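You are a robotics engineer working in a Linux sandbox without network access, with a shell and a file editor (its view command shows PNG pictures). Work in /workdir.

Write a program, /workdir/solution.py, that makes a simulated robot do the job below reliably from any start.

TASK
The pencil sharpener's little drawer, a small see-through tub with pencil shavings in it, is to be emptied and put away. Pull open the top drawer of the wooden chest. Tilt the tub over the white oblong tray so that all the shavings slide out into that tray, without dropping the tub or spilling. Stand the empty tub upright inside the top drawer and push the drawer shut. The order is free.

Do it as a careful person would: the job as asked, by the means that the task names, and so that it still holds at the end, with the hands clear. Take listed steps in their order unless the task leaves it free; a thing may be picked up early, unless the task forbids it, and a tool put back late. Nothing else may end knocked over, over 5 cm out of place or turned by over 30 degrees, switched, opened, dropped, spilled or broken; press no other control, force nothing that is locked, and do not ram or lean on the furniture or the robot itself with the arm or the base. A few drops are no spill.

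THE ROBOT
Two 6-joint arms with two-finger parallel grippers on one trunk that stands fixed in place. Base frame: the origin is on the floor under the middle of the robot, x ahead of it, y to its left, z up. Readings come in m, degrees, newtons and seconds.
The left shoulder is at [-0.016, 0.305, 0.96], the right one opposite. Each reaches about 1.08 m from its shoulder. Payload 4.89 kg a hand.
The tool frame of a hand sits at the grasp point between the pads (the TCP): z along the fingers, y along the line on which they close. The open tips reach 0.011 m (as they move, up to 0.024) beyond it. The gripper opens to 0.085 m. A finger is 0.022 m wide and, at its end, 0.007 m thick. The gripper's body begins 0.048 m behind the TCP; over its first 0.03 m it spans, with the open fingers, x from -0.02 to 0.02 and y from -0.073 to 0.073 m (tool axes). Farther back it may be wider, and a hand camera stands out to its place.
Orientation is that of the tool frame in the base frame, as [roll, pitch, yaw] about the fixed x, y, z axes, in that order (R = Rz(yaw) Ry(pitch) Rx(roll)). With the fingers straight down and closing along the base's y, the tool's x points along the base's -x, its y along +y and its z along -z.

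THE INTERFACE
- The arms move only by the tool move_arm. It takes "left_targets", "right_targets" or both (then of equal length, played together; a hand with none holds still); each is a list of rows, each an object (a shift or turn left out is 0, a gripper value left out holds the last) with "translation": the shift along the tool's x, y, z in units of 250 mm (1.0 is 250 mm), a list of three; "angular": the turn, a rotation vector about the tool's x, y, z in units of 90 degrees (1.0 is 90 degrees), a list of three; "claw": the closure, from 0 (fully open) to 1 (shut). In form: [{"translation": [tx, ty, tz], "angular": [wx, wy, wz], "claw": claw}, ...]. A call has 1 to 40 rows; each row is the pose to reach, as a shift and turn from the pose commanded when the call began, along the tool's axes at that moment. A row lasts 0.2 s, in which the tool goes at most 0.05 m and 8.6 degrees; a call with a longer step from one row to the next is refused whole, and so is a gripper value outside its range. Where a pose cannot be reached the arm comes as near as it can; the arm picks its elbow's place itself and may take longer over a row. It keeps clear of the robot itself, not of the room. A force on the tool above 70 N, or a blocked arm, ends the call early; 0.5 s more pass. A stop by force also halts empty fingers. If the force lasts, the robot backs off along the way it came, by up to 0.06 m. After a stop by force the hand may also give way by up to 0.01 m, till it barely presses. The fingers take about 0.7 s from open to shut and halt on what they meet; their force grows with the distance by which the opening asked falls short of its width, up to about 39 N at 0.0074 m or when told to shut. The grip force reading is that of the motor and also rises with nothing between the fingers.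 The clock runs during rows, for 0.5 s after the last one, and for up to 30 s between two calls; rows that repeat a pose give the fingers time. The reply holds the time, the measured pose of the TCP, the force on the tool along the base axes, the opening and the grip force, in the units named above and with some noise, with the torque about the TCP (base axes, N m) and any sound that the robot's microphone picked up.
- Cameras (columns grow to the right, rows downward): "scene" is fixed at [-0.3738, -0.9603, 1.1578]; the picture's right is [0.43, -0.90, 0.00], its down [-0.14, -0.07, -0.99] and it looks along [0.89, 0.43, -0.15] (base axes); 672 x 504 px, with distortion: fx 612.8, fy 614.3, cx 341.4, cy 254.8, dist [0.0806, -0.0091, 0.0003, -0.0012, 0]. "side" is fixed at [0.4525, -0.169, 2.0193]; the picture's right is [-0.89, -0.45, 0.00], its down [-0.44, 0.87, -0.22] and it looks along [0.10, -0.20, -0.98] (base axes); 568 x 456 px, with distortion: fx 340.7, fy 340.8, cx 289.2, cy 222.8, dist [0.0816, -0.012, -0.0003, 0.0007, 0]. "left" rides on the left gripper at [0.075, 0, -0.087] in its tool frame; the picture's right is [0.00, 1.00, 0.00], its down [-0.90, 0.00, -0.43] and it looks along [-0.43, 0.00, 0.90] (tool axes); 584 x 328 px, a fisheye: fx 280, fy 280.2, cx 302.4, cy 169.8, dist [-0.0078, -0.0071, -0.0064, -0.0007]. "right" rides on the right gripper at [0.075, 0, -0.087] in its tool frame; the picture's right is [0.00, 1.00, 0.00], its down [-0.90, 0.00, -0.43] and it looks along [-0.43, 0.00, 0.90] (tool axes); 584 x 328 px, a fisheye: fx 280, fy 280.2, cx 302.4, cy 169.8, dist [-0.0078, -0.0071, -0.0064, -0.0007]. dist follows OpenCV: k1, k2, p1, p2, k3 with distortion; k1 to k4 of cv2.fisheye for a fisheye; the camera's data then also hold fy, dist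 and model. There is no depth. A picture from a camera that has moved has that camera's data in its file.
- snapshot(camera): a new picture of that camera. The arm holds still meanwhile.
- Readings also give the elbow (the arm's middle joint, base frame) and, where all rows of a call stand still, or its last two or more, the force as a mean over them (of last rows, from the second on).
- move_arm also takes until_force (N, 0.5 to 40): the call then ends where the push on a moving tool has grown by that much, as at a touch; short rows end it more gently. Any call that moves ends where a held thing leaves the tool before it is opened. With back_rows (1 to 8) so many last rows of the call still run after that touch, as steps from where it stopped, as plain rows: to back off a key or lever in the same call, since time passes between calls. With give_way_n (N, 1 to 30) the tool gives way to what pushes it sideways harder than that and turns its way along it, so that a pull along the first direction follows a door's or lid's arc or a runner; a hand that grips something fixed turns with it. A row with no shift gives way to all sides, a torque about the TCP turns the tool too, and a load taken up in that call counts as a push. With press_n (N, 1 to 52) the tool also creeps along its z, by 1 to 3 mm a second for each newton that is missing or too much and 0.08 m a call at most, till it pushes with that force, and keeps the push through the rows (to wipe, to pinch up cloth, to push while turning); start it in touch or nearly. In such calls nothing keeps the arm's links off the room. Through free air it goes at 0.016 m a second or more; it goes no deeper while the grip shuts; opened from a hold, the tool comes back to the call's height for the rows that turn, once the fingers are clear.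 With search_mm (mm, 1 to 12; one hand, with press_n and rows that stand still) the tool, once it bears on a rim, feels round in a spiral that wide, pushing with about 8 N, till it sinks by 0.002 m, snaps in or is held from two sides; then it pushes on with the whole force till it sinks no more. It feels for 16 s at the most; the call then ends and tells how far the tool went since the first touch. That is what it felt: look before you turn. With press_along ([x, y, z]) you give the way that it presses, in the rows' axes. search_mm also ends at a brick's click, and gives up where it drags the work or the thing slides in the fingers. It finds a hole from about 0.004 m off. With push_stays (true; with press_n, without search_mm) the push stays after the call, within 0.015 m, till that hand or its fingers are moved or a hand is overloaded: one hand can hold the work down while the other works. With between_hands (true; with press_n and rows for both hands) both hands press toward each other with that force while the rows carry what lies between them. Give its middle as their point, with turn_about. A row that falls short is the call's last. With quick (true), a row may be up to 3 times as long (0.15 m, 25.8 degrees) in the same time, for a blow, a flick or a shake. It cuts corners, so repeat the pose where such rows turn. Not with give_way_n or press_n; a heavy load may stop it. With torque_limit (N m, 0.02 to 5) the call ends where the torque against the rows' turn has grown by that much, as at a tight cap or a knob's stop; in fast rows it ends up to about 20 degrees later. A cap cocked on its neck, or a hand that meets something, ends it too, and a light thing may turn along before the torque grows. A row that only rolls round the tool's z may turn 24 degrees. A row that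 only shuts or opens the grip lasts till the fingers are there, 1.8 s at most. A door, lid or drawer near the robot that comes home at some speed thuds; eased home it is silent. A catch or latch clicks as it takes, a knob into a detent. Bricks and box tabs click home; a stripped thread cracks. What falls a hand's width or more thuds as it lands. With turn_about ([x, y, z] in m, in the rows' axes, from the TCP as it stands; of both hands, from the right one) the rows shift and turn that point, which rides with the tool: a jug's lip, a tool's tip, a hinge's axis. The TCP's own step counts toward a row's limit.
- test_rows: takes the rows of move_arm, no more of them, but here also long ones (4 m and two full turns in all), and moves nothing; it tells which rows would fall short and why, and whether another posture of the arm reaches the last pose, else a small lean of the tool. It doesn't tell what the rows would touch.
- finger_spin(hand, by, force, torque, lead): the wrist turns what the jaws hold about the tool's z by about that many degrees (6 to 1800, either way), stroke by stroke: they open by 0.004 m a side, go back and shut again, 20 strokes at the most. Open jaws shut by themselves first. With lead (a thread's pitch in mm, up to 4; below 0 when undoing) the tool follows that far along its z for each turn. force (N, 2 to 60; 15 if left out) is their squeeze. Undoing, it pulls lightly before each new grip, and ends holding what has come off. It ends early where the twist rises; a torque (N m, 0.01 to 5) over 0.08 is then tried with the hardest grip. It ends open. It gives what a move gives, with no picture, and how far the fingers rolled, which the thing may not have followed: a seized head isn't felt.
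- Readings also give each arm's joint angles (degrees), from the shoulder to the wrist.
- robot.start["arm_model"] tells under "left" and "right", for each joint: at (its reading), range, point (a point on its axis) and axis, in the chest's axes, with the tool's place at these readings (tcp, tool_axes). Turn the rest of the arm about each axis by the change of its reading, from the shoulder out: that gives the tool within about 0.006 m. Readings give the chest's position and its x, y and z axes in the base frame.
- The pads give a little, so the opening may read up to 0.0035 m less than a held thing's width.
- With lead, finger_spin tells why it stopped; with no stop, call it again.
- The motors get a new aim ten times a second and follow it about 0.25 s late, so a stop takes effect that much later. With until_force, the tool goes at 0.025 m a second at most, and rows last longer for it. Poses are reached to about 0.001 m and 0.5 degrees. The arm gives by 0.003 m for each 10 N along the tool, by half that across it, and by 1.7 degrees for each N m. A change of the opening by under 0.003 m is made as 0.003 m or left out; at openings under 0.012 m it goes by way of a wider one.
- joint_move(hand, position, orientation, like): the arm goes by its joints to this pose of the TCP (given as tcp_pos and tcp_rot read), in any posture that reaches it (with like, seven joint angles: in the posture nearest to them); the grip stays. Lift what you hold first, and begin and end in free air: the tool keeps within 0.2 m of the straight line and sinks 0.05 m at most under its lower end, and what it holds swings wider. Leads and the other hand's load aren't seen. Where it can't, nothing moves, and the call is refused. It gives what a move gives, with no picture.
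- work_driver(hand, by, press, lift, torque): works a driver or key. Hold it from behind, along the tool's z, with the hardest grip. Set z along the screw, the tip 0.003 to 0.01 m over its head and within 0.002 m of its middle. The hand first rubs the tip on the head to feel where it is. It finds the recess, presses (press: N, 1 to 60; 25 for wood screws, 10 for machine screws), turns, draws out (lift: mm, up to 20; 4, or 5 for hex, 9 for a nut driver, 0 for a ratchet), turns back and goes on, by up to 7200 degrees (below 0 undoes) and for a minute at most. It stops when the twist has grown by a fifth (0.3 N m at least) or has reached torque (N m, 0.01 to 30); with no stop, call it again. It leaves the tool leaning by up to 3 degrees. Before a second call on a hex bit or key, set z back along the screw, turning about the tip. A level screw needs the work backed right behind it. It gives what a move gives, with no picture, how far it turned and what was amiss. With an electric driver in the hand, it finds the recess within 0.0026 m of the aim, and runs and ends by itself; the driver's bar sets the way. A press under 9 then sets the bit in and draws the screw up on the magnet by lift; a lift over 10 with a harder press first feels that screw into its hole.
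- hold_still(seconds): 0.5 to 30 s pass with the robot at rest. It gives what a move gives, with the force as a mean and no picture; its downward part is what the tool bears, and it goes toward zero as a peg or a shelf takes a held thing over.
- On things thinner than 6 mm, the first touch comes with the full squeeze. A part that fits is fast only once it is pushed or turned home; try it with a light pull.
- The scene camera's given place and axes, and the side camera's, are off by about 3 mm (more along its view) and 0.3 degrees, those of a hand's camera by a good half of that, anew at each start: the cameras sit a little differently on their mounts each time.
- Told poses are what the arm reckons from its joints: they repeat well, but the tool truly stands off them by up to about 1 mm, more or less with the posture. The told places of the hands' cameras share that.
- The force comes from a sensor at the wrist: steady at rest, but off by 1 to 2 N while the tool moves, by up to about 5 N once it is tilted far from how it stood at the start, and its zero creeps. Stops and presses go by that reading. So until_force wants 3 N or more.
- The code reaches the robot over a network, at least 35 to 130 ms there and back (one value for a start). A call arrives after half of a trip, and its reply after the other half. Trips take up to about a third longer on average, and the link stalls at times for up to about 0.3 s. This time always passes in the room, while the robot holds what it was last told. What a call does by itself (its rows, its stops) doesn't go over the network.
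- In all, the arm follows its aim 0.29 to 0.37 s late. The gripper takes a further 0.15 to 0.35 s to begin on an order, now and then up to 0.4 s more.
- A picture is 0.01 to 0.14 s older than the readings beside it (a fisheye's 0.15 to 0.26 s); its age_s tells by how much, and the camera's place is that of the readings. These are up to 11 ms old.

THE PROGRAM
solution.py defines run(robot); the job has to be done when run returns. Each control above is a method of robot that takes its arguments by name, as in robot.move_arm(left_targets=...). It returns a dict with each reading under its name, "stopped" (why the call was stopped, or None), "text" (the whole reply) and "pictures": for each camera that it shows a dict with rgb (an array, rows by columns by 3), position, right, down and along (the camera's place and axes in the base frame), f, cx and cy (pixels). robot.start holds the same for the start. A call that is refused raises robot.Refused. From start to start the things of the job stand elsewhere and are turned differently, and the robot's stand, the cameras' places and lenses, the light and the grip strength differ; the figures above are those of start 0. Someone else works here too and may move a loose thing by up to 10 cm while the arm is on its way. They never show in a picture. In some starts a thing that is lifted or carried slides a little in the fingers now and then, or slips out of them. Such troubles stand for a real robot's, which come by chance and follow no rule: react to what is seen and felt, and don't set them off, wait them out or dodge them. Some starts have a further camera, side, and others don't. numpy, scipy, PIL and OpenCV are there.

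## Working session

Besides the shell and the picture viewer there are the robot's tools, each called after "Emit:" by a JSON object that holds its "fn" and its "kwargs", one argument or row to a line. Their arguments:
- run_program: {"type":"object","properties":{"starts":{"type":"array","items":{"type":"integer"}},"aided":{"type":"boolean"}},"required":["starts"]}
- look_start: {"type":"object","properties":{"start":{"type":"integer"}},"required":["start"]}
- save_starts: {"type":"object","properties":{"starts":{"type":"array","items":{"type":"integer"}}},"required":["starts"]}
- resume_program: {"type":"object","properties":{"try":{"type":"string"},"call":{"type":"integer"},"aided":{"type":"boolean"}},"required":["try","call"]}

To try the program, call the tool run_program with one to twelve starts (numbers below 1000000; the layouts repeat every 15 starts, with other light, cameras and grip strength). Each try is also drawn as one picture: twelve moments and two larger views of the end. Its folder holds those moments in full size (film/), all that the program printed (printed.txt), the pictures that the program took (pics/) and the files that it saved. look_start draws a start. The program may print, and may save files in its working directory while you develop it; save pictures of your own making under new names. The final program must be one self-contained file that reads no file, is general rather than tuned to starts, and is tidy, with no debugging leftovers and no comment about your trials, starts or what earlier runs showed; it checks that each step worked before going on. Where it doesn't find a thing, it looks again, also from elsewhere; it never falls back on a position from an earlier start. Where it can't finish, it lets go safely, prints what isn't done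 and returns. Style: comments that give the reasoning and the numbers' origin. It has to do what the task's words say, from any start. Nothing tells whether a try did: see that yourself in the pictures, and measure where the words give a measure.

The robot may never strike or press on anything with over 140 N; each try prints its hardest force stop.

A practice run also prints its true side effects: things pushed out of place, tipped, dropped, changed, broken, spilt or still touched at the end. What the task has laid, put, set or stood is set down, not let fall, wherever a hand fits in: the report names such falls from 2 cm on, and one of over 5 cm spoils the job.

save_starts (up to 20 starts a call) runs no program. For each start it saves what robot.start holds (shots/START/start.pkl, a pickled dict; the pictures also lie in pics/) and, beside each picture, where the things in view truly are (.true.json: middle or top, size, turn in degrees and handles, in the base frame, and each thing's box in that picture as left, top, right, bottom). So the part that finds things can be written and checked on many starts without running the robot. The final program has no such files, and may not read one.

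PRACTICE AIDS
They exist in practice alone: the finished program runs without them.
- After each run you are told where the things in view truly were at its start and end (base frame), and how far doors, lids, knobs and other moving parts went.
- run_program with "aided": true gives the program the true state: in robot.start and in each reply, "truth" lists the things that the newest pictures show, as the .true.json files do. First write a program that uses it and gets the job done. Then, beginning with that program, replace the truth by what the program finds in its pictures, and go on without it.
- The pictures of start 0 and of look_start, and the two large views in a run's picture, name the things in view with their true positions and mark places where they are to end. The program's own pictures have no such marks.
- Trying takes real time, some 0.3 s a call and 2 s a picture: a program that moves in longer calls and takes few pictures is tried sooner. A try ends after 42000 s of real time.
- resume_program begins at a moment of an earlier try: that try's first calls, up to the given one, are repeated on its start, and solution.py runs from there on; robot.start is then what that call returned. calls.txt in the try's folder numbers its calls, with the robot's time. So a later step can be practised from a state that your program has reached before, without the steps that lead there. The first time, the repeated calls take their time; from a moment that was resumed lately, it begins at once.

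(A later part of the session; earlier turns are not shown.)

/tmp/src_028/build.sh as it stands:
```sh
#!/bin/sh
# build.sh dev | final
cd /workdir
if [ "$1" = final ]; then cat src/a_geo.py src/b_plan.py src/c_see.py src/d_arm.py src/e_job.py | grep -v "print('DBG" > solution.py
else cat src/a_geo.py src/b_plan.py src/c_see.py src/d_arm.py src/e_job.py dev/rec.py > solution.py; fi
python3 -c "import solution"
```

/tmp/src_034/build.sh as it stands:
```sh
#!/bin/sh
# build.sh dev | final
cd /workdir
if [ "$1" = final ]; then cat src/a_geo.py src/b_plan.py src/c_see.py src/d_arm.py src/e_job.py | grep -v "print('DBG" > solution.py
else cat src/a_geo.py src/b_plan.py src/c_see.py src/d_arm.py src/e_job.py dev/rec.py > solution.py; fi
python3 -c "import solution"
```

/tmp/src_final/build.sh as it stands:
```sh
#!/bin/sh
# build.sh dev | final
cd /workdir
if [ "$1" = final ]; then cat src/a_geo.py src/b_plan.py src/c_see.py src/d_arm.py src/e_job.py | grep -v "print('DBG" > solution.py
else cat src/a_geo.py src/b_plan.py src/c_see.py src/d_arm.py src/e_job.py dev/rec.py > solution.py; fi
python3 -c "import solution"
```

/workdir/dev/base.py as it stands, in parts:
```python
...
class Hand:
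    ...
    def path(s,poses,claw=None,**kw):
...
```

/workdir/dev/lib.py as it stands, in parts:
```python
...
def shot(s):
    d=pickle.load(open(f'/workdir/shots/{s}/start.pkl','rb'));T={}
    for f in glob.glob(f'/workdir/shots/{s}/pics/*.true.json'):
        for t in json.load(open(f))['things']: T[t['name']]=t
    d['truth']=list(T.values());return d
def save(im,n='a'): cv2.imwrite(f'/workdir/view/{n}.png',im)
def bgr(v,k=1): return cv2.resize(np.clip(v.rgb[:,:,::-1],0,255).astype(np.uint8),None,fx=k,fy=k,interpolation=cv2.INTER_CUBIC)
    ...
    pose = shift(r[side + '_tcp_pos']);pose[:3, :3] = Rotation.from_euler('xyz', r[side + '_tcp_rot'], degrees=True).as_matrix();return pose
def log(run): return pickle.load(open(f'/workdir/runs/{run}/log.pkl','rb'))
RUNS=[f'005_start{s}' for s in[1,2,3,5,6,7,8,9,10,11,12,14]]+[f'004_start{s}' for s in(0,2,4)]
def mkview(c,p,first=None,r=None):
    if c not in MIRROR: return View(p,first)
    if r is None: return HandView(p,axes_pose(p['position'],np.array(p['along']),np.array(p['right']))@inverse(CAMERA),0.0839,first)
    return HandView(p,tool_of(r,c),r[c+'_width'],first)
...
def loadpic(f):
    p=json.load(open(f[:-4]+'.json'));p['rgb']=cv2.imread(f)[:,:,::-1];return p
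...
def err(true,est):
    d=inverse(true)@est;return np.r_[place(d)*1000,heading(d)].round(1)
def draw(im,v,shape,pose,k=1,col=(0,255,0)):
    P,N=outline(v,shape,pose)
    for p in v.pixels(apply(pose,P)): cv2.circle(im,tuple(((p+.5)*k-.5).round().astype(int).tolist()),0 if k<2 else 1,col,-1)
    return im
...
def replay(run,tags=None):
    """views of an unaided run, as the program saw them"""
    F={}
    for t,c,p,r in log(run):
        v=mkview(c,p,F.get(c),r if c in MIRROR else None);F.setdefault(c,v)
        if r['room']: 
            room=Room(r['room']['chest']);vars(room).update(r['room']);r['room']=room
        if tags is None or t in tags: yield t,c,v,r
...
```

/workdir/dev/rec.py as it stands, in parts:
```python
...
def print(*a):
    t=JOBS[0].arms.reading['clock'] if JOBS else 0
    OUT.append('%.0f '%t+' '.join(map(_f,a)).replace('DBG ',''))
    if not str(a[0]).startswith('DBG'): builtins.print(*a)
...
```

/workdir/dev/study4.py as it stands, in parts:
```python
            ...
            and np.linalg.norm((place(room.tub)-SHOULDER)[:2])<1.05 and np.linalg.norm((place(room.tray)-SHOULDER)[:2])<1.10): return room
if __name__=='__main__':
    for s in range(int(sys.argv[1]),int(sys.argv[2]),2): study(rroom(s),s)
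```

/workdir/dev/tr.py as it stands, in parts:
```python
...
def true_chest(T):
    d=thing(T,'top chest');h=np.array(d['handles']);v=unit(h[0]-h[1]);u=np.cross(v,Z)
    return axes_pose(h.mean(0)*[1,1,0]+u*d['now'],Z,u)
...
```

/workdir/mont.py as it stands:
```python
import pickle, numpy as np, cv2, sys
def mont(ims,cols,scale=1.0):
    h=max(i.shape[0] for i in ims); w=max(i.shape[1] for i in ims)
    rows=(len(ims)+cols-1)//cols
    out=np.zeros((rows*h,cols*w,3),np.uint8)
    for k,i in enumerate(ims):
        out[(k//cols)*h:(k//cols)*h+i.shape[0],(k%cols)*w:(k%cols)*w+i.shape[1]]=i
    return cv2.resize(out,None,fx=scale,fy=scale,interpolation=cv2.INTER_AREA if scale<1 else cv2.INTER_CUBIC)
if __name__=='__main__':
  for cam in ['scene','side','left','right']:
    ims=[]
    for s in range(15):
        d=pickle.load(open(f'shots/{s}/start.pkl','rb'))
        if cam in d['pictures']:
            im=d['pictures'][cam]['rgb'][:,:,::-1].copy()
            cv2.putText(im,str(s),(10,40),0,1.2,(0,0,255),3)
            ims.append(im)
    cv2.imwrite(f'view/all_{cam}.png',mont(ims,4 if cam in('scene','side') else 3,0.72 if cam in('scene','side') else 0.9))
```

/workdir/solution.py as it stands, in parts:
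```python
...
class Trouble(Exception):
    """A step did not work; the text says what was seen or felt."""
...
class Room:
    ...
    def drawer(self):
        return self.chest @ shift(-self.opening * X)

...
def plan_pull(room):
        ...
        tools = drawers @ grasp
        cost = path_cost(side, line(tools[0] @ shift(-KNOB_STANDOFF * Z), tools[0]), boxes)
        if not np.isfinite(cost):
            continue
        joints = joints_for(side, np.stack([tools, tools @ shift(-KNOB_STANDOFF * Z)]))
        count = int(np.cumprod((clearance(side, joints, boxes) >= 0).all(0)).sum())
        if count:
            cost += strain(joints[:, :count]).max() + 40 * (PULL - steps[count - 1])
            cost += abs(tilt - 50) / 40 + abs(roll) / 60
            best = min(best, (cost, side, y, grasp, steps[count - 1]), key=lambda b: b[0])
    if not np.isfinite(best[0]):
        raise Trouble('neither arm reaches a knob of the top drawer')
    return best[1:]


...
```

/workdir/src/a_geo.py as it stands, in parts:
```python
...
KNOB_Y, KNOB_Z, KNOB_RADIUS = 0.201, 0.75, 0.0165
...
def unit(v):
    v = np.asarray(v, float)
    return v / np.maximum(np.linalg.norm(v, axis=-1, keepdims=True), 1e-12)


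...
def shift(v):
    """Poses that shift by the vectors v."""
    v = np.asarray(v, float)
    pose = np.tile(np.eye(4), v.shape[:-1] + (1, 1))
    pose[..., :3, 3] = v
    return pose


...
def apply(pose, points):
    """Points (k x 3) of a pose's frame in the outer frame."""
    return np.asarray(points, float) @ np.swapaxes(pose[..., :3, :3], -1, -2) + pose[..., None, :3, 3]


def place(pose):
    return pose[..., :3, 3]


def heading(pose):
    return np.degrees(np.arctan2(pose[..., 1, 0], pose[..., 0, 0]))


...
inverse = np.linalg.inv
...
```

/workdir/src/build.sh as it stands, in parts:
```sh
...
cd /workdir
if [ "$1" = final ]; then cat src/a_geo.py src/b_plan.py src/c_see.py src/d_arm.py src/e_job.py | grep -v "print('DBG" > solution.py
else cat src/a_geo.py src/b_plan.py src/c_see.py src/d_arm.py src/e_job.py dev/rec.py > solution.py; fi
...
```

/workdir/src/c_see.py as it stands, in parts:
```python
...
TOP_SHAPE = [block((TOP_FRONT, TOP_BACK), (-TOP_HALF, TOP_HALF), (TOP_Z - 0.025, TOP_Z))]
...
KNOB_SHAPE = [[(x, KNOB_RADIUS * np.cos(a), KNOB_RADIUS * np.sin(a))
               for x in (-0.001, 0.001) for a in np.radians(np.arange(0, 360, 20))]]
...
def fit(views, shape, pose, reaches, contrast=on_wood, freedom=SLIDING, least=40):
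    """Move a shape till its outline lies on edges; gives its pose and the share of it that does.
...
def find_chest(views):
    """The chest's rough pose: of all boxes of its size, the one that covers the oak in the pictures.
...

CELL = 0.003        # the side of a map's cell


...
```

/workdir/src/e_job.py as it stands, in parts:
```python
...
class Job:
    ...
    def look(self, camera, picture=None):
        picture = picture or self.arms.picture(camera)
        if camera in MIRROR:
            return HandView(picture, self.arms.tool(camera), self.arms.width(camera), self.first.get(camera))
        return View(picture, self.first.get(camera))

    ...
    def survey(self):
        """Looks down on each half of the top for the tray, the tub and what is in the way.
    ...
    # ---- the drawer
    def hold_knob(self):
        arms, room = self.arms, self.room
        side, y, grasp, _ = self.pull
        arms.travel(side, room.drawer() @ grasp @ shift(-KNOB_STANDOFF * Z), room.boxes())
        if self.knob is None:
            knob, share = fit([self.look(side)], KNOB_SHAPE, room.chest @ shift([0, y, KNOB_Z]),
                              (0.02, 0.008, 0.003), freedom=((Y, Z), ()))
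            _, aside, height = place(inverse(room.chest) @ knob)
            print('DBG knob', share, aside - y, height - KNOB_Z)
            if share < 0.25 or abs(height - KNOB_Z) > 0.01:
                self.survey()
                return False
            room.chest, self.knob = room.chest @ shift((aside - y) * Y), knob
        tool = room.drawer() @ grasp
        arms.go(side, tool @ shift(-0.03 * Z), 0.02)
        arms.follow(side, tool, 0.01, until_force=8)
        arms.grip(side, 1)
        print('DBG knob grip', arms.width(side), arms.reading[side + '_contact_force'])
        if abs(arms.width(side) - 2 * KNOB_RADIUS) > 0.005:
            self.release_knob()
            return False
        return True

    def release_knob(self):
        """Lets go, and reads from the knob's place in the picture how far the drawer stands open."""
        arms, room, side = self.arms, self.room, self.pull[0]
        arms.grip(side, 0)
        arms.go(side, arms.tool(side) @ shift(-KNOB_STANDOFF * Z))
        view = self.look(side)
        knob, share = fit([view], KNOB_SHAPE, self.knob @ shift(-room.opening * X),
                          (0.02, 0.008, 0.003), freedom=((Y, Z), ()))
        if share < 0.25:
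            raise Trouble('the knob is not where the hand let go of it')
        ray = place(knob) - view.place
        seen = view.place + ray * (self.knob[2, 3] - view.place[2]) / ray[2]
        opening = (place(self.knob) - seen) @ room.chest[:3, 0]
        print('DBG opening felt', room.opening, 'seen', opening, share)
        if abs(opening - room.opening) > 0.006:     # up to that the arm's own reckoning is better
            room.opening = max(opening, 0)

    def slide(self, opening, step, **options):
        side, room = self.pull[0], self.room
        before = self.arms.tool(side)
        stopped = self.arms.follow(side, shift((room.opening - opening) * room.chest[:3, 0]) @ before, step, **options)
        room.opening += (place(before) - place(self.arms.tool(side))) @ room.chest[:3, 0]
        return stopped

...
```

View /workdir/view/c.png

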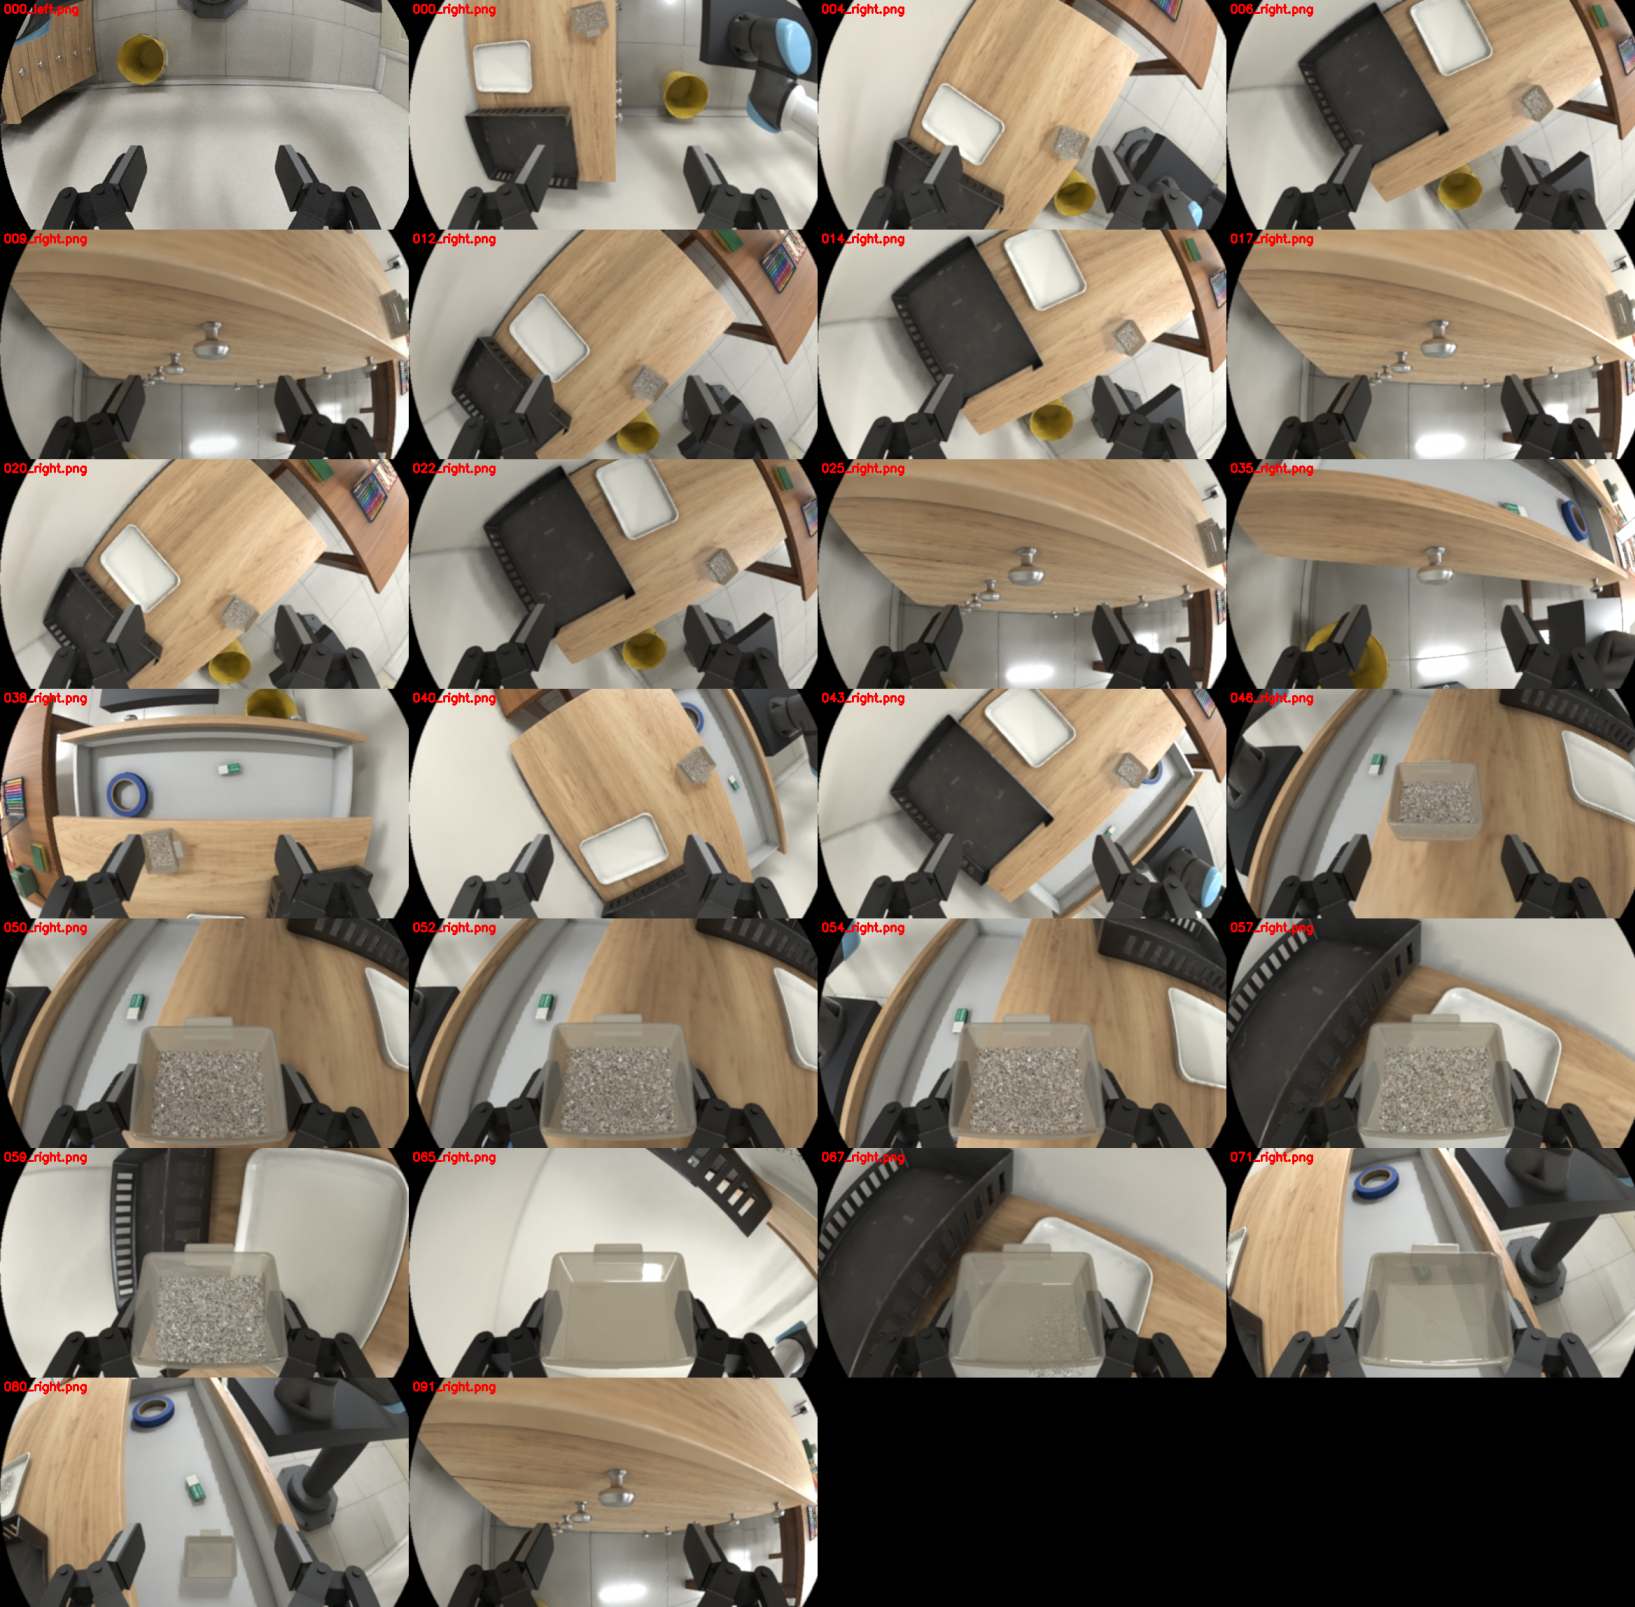

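View /workdir/view/a.png

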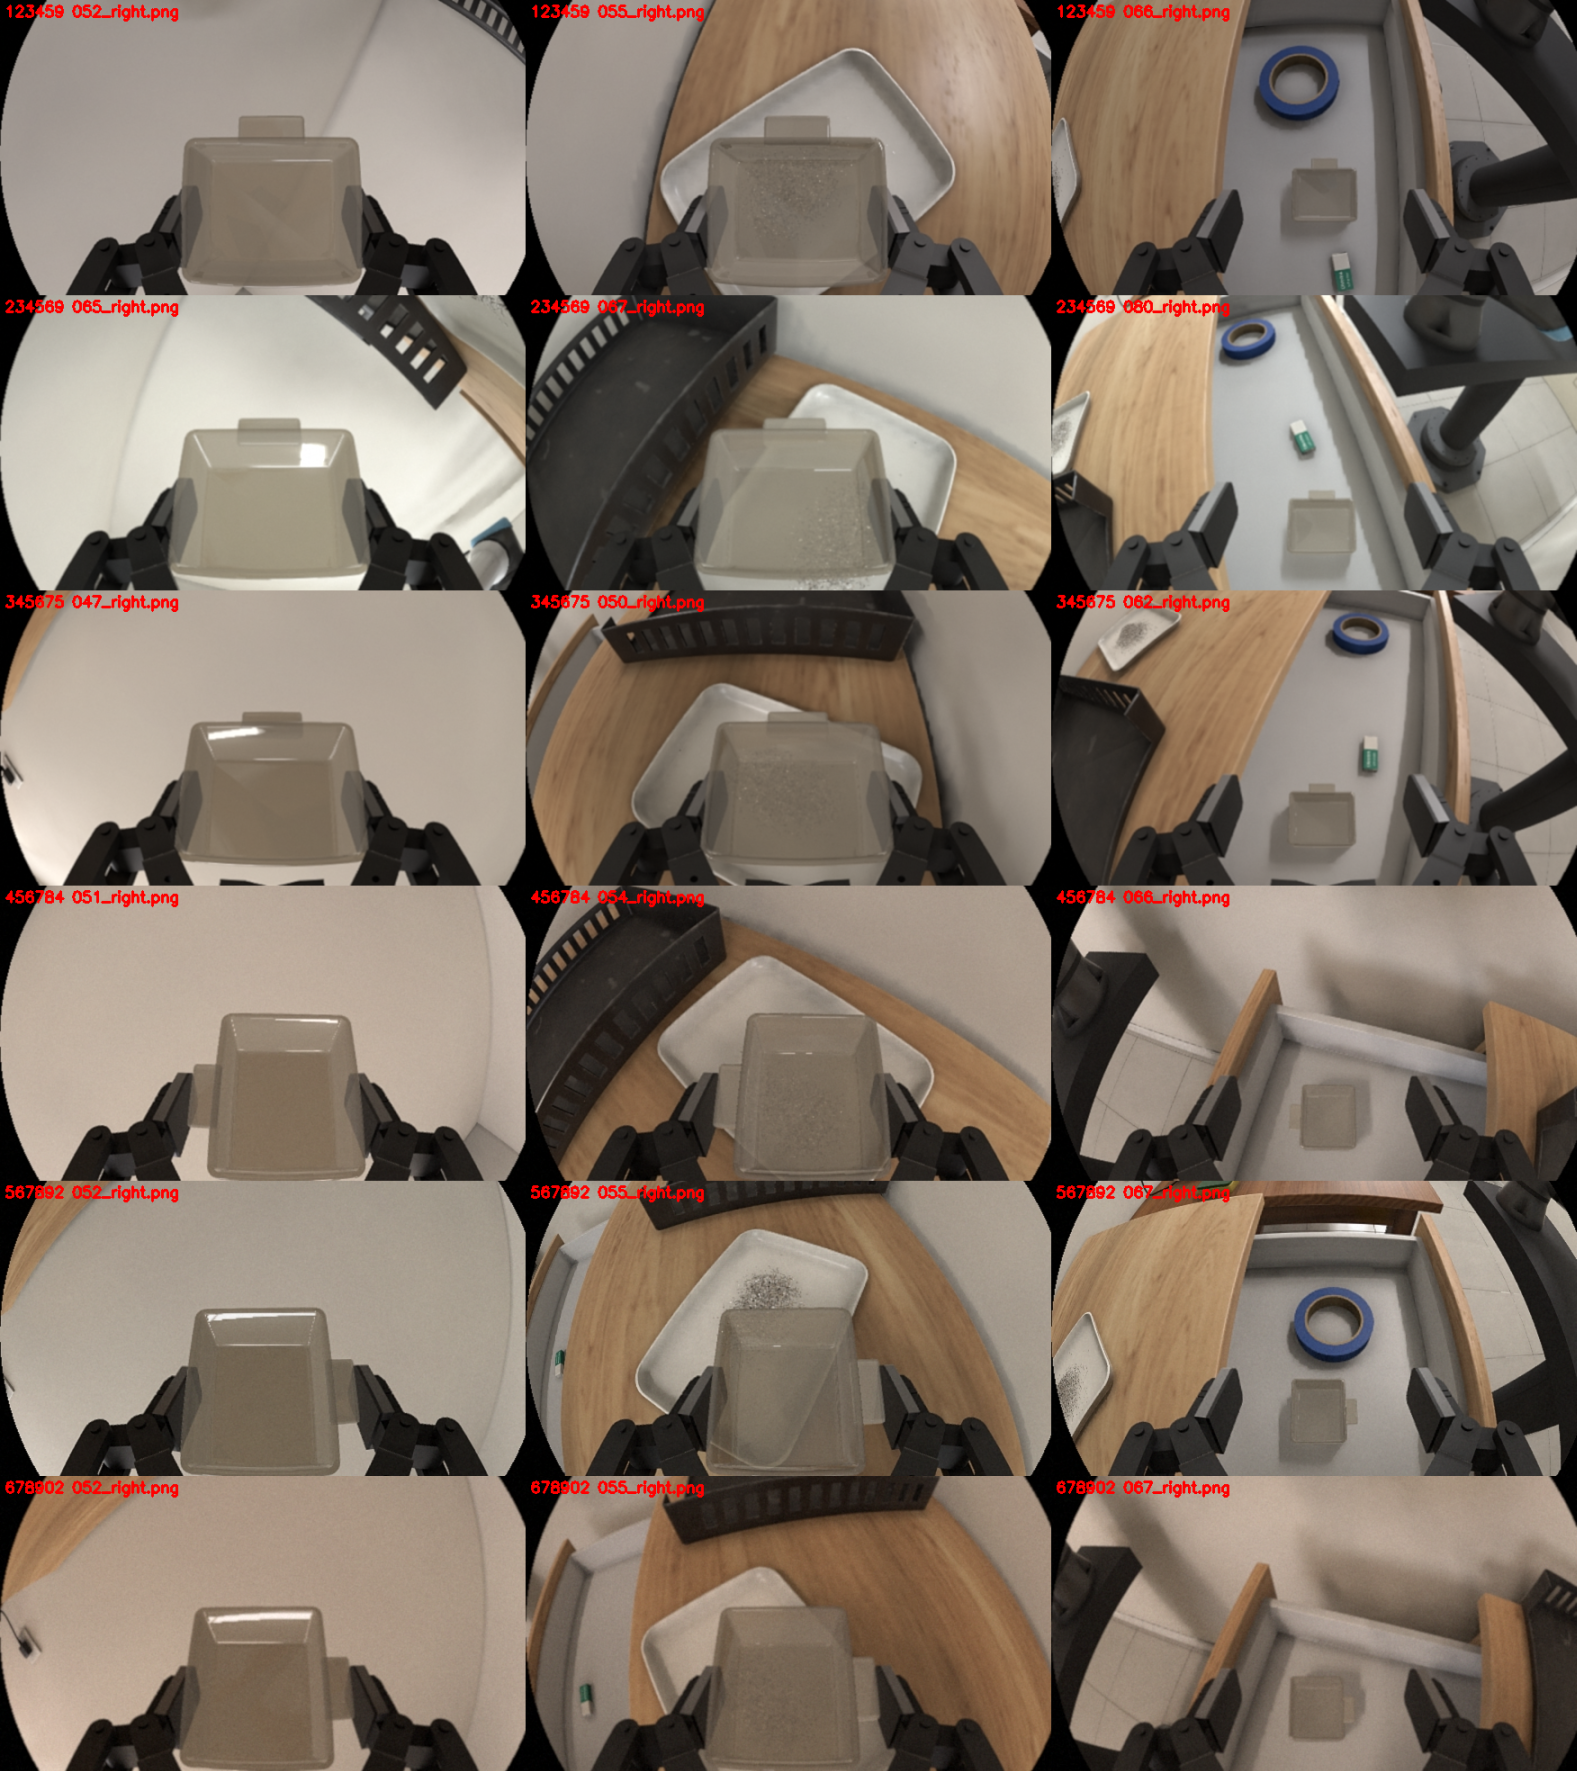

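View /workdir/view/b.png

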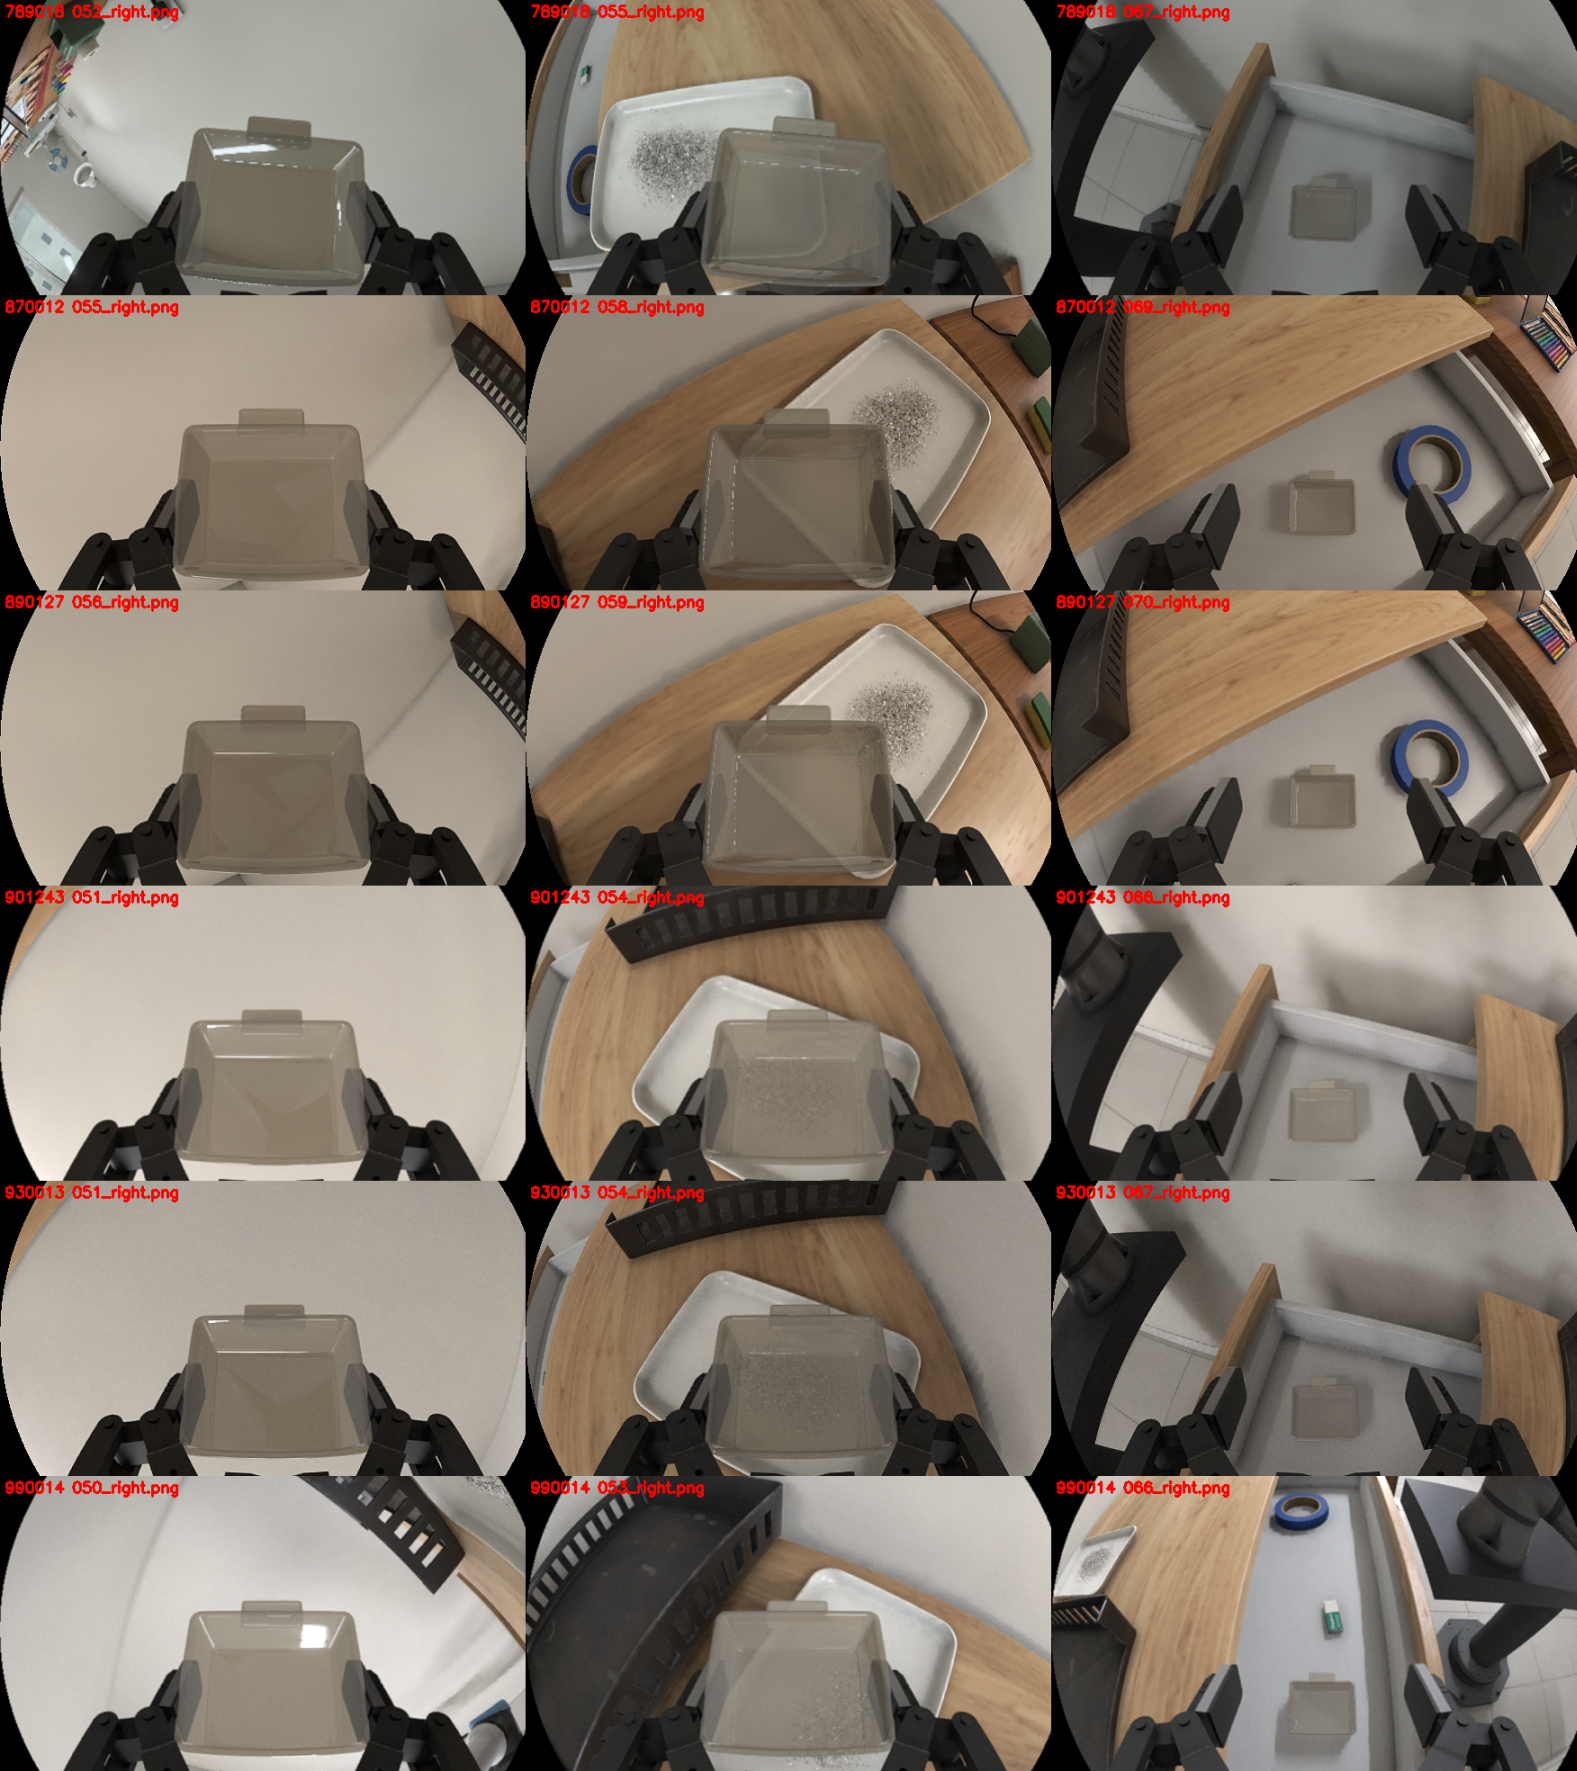

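```bash
cd /workdir && cat > dev/t_knob.py <<'EOF'
import sys;sys.path.insert(0,'/workdir/dev')
from lib import *
d='/workdir/runs/037_start234569/pics/'
F={f.split('_')[-1][:-4]:mkview(f.split('_')[-1][:-4],loadpic(f)) for f in glob.glob(d+'000_*.png')}
V=lambda n:mkview('right',loadpic(d+'%03d_right.png'%n),F['right'])
print('grey',{k:np.round(v.grey,3) for k,v in F.items()})
c,s=find_chest(list(F.values()));print(place(c),heading(c),s);ims=[]
for a,b,k in((4,6,9),(12,14,17),(20,22,25)):
    c,s=fit([V(a),V(b)],TOP_SHAPE,c,(0.05,0.02,0.006),of_wood);v=V(k)
    y=KNOB_Y;k0=c@shift([0,y,KNOB_Z])
    kn,sh=fit([v],KNOB_SHAPE,k0,(0.02,0.008,0.003),freedom=((Y,Z),()))
    print('top',place(c).round(4),round(heading(c),2),round(s,2),'knob',round(sh,3),err(k0,kn))
    im=bgr(v,4);draw(im,v,KNOB_SHAPE,k0,4,(0,0,255));draw(im,v,KNOB_SHAPE,kn,4);ims.append(im[450:850,1000:1400])
save(mont(ims,3,1))
EOF
python3 dev/t_knob.py; cat dev/tr.py; grep -h " knob 0" runs/0[23]*/out.txt | awk '{print $5}' | sort -g | awk '{a[NR]=$1}END{print NR,a[1],a[2],a[3],a[int(NR/10)],a[int(NR/2)],a[int(NR*.9)],a[NR-2],a[NR-1],a[NR]}'; grep " knob 0" runs/0[23]*/out.txt | awk '$5>0.004||$5<-0.004'
```

```text
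grey {'scene': array([0.1  , 0.004]), 'left': array([0.07 , 0.018]), 'right': array([0.07 , 0.021]), 'side': array([0.09 , 0.012])}
[ 0.147 -0.791  0.   ] -89.60000000000004 0.8761551625784367
top [ 0.15  -0.805  0.   ] -90.23 0.27 knob 0.363 [  0.   -5.9 -13.9  -0. ]
top [ 0.151 -0.805  0.   ] -90.16 0.25 knob 0.398 [ -0.   -7.3 -14.3   0. ]
top [ 0.151 -0.805  0.   ] -90.16 0.26 knob 0.372 [ -0.   -6.3 -14.6   0. ]
def thing(T,n):
    f=[t for t in T if n in t['name']];return f[0] if f else None
def true_chest(T):
    d=thing(T,'top chest');h=np.array(d['handles']);v=unit(h[0]-h[1]);u=np.cross(v,Z)
    return axes_pose(h.mean(0)*[1,1,0]+u*d['now'],Z,u)
def true_tub(T):
    t=thing(T,'shavings tub')
    return None if t is None else shift(t['centre'])@turn(Z,t['yaw'])@shift([0,.0075,-.02])
def true_tray(T):
    t=thing(T,'palette')
    return None if t is None else shift(t['centre'])@turn(Z,t['yaw'])@shift([0,0,-.008])
134 -0.0061 -0.0054 -0.0049 -0.0031 -0.0005 0.0017 0.0030 0.0031 0.0033
runs/025_start126/out.txt:23 knob 0.484 0.0007 -0.0061
runs/030_start11/out.txt:22 knob 0.587 -0.0041 -0.0049
runs/033_start58/out.txt:23 knob 0.542 0.0007 -0.0054
runs/034_start66/out.txt:90 knob 0.490 -0.0037 -0.0044
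runs/035_start34/out.txt:44 knob 0.524 -0.0045 -0.0042
```

View /workdir/view/a.png

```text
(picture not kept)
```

```bash
cd /workdir && python3 - <<'EOF'
def rep(p,pairs):
    s=open(p).read()
    for a,b in pairs:
        assert s.count(a)==1,(p,a)
        s=s.replace(a,b)
    open(p,'w').write(s)
if 'def find_knob' not in open('src/c_see.py').read():
  rep('src/c_see.py',[("CELL = 0.003        # the side of a map's cell\n",'''def find_knob(view, expected, axis):
    """The knob's pose, or None, and the shift from the expected one along an axis that accounts for it."""
    # A picture tells no depth, so only what lies across the line of sight is fitted and judged.
    across = np.linalg.svd(apply(inverse(expected), [view.place]))[2][1:]
    knob, share = fit([view], KNOB_SHAPE, expected, (0.02, 0.008, 0.003), freedom=(across, ()))
    off, way = across @ place(inverse(expected) @ knob), across @ axis
    amount = off @ way / (way @ way)
    print('DBG knob', share, amount, np.linalg.norm(off - amount * way), np.linalg.norm(way))
    if share < 0.25 or np.linalg.norm(off - amount * way) > 0.01:       # half a pad's width
        return None, 0.0
    return knob, amount


CELL = 0.003        # the side of a map's cell
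''')])
EOF
cat > dev/t_knob2.py <<'EOF'
import sys;sys.path.insert(0,'/workdir/dev')
import lib,os,builtins
from lib import *
from multiprocessing import Pool
def one(d):
    run=d.split('/')[-1];out=[];knob=None;D=[]
    lib.print=lambda *a:D.append(a[1:])
    try:
        L=list(replay(run,('hold_knob','release_knob')))
    except Exception as e: return []
    true=true_chest(shot(int(run.split('start')[1])%15)['truth'])
    for t,c,v,r in L:
        room=r['room']
        if t=='hold_knob':
            y=np.sign(apply(inverse(room.chest),[place(v.tool)])[0,1])*KNOB_Y;e=room.chest@shift([0,y,KNOB_Z])
            knob,a=find_knob(v,e,Y);old=fit([v],KNOB_SHAPE,e,(0.02,0.008,0.003),freedom=((Y,Z),()))[0]
            tk=true@shift([0,y,KNOB_Z]);ray=unit(apply(inverse(e),[v.place])[0])
            out.append((run,0,*D[-1],err(tk,e@shift(a*Y))[1],err(tk,old)[1],err(tk,e)[0],np.degrees(np.arcsin(ray[2]))))
        elif knob is not None:
            k,a=find_knob(v,knob@shift(-room.opening*X),-X);out.append((run,1 if room.opening>.1 else 2,*D[-1],0,0,0,0))
    return out
if __name__=='__main__':
    R=[d for d in sorted(glob.glob('/workdir/runs/02[4-9]_*')+glob.glob('/workdir/runs/03[0-5]_*')) if os.path.exists(d+'/log.pkl')]
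    with Pool(4) as p: O=sum(p.map(one,R),[])
    pickle.dump(O,open('/tmp/knob.pkl','wb'))
    for k in range(3):
        A=np.array([o[2:] for o in O if o[1]==k],float)*[1,1000,1000,1,1,1,1,1];print(k,len(A),'share amount miss |way| newYerr oldYerr Xerr elev');print(np.percentile(A,[0,2,50,98,100],0).round(2))
EOF
python3 dev/t_knob2.py; sed -i 's/kn,sh=fit(\[v\],KNOB_SHAPE,k0,(0.02,0.008,0.003),freedom=((Y,Z),()))/kn,sh=find_knob(v,k0,Y)/' dev/t_knob.py; python3 dev/t_knob.py
```

```text
0 130 share amount miss |way| newYerr oldYerr Xerr elev
[[ 0.39 -8.06  0.    0.97 -2.8  -2.8  -3.8  14.1 ]
 [ 0.44 -6.2   0.01  0.97 -2.44 -2.53 -3.23 15.03]
 [ 0.56 -1.52  1.25  1.   -0.2  -0.2   0.1  25.56]
 [ 0.67 11.8   4.07  1.    1.6   1.7   3.74 33.77]
 [ 0.7  14.31  5.19  1.    1.9   1.9   4.4  34.4 ]]
1 129 share amount miss |way| newYerr oldYerr Xerr elev
[[ 0.41 -6.06  0.    0.25  0.    0.    0.    0.  ]
 [ 0.43 -5.31  0.    0.26  0.    0.    0.    0.  ]
 [ 0.55 -0.35  0.72  0.43  0.    0.    0.    0.  ]
 [ 0.65  1.67  2.77  0.57  0.    0.    0.    0.  ]
 [ 0.68  3.41  3.21  0.58  0.    0.    0.    0.  ]]
2 111 share amount miss |way| newYerr oldYerr Xerr elev
[[ 0.4  -3.99  0.    0.25  0.    0.    0.    0.  ]
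 [ 0.43 -1.3   0.    0.26  0.    0.    0.    0.  ]
 [ 0.55  0.09  0.37  0.44  0.    0.    0.    0.  ]
 [ 0.65  3.88  2.23  0.57  0.    0.    0.    0.  ]
 [ 0.67  5.93  2.51  0.59  0.    0.    0.    0.  ]]
grey {'scene': array([0.1  , 0.004]), 'left': array([0.07 , 0.018]), 'right': array([0.07 , 0.021]), 'side': array([0.09 , 0.012])}
[ 0.147 -0.791  0.   ] -89.60000000000004 0.8761551625784367
DBG knob 0.4389155604046339 -0.00027789016244834545 0.004542956685025274 0.9151173168603518
top [ 0.15  -0.805  0.   ] -90.23 0.27 knob -0.0 [-4.4 -0.2 -1.2 -0. ]
DBG knob 0.4695043701819619 -0.0009708652349811794 0.004868095107472781 0.9154522665040319
top [ 0.151 -0.805  0.   ] -90.16 0.25 knob -0.001 [-4.8 -0.8 -1.1  0. ]
DBG knob 0.44398491284920966 -0.000439977928257057 0.004892614664006075 0.9201056933206001
top [ 0.151 -0.805  0.   ] -90.16 0.26 knob -0.0 [-4.7 -0.4 -1.3  0. ]
```

```bash
cd /workdir && grep -h "opening felt" runs/0[23]*/out.txt | awk '{print $6-$4}' | sort -g | awk '{a[NR]=$1}END{print NR,a[1],a[2],a[3],a[int(NR/2)],a[NR-2],a[NR-1],a[NR]}'; python3 - <<'EOF'
def rep(p,pairs):
    s=open(p).read()
    for a,b in pairs:
        assert s.count(a)==1,(p,a)
        s=s.replace(a,b)
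    open(p,'w').write(s)
s=open('src/e_job.py').read()
a=s[s.index("            knob, share = fit([self.look(side)], KNOB_SHAPE"):s.index("        tool = room.drawer() @ grasp\n")]
b=s[s.index("        view = self.look(side)\n        knob, share = fit([view], KNOB_SHAPE"):s.index("\n    def slide(")]
rep('src/e_job.py',[(a,'''            self.knob, aside = find_knob(self.look(side), room.chest @ shift([0, y, KNOB_Z]), Y)
            if self.knob is None:
                self.survey()
                return False
            room.chest = room.chest @ shift(aside * Y)
'''),(b,'''        knob, farther = find_knob(self.look(side), self.knob @ shift(-room.opening * X), -X)
        if knob is None:
            raise Trouble('the knob is not where the hand let go of it')
        print('DBG opening felt', room.opening, 'seen', room.opening + farther)
        if abs(farther) > 0.008:        # up to that the arm's own reckoning is better
            room.opening = max(room.opening + farther, 0)
''')])
EOF
sed -n '/def hold_knob/,/def slide/p' src/e_job.py
python3 - <<'EOF'
def rep(p,pairs):
    s=open(p).read()
    for a,b in pairs:
        assert s.count(a)==1,(p,a)
        s=s.replace(a,b)
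    open(p,'w').write(s)
import os
os.system('cd /workdir && src/build.sh dev')
# practice only: prefer the rarely chosen camera-on-top grasp of the knob
rep('/workdir/solution.py',[("cost += abs(tilt - 50) / 40 + abs(roll) / 60","cost += abs(tilt - 50) / 40 + abs(roll) / 60 + flip / 60")])
EOF
python3 -c "import solution"
```

```text
246 -0.006 -0.005 -0.005 0 0.0039 0.0046 0.006
    def hold_knob(self):
        arms, room = self.arms, self.room
        side, y, grasp, _ = self.pull
        arms.travel(side, room.drawer() @ grasp @ shift(-KNOB_STANDOFF * Z), room.boxes())
        if self.knob is None:
            self.knob, aside = find_knob(self.look(side), room.chest @ shift([0, y, KNOB_Z]), Y)
            if self.knob is None:
                self.survey()
                return False
            room.chest = room.chest @ shift(aside * Y)
        tool = room.drawer() @ grasp
        arms.go(side, tool @ shift(-0.03 * Z), 0.02)
        arms.follow(side, tool, 0.01, until_force=8)
        arms.grip(side, 1)
        print('DBG knob grip', arms.width(side), arms.reading[side + '_contact_force'])
        if abs(arms.width(side) - 2 * KNOB_RADIUS) > 0.005:
            self.release_knob()
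            return False
        return True

    def release_knob(self):
        """Lets go, and reads from the knob's place in the picture how far the drawer stands open."""
        arms, room, side = self.arms, self.room, self.pull[0]
        arms.grip(side, 0)
        arms.go(side, arms.tool(side) @ shift(-KNOB_STANDOFF * Z))
        knob, farther = find_knob(self.look(side), self.knob @ shift(-room.opening * X), -X)
        if knob is None:
            raise Trouble('the knob is not where the hand let go of it')
        print('DBG opening felt', room.opening, 'seen', room.opening + farther)
        if abs(farther) > 0.008:        # up to that the arm's own reckoning is better
            room.opening = max(room.opening + farther, 0)

    def slide(self, opening, step, **options):
```

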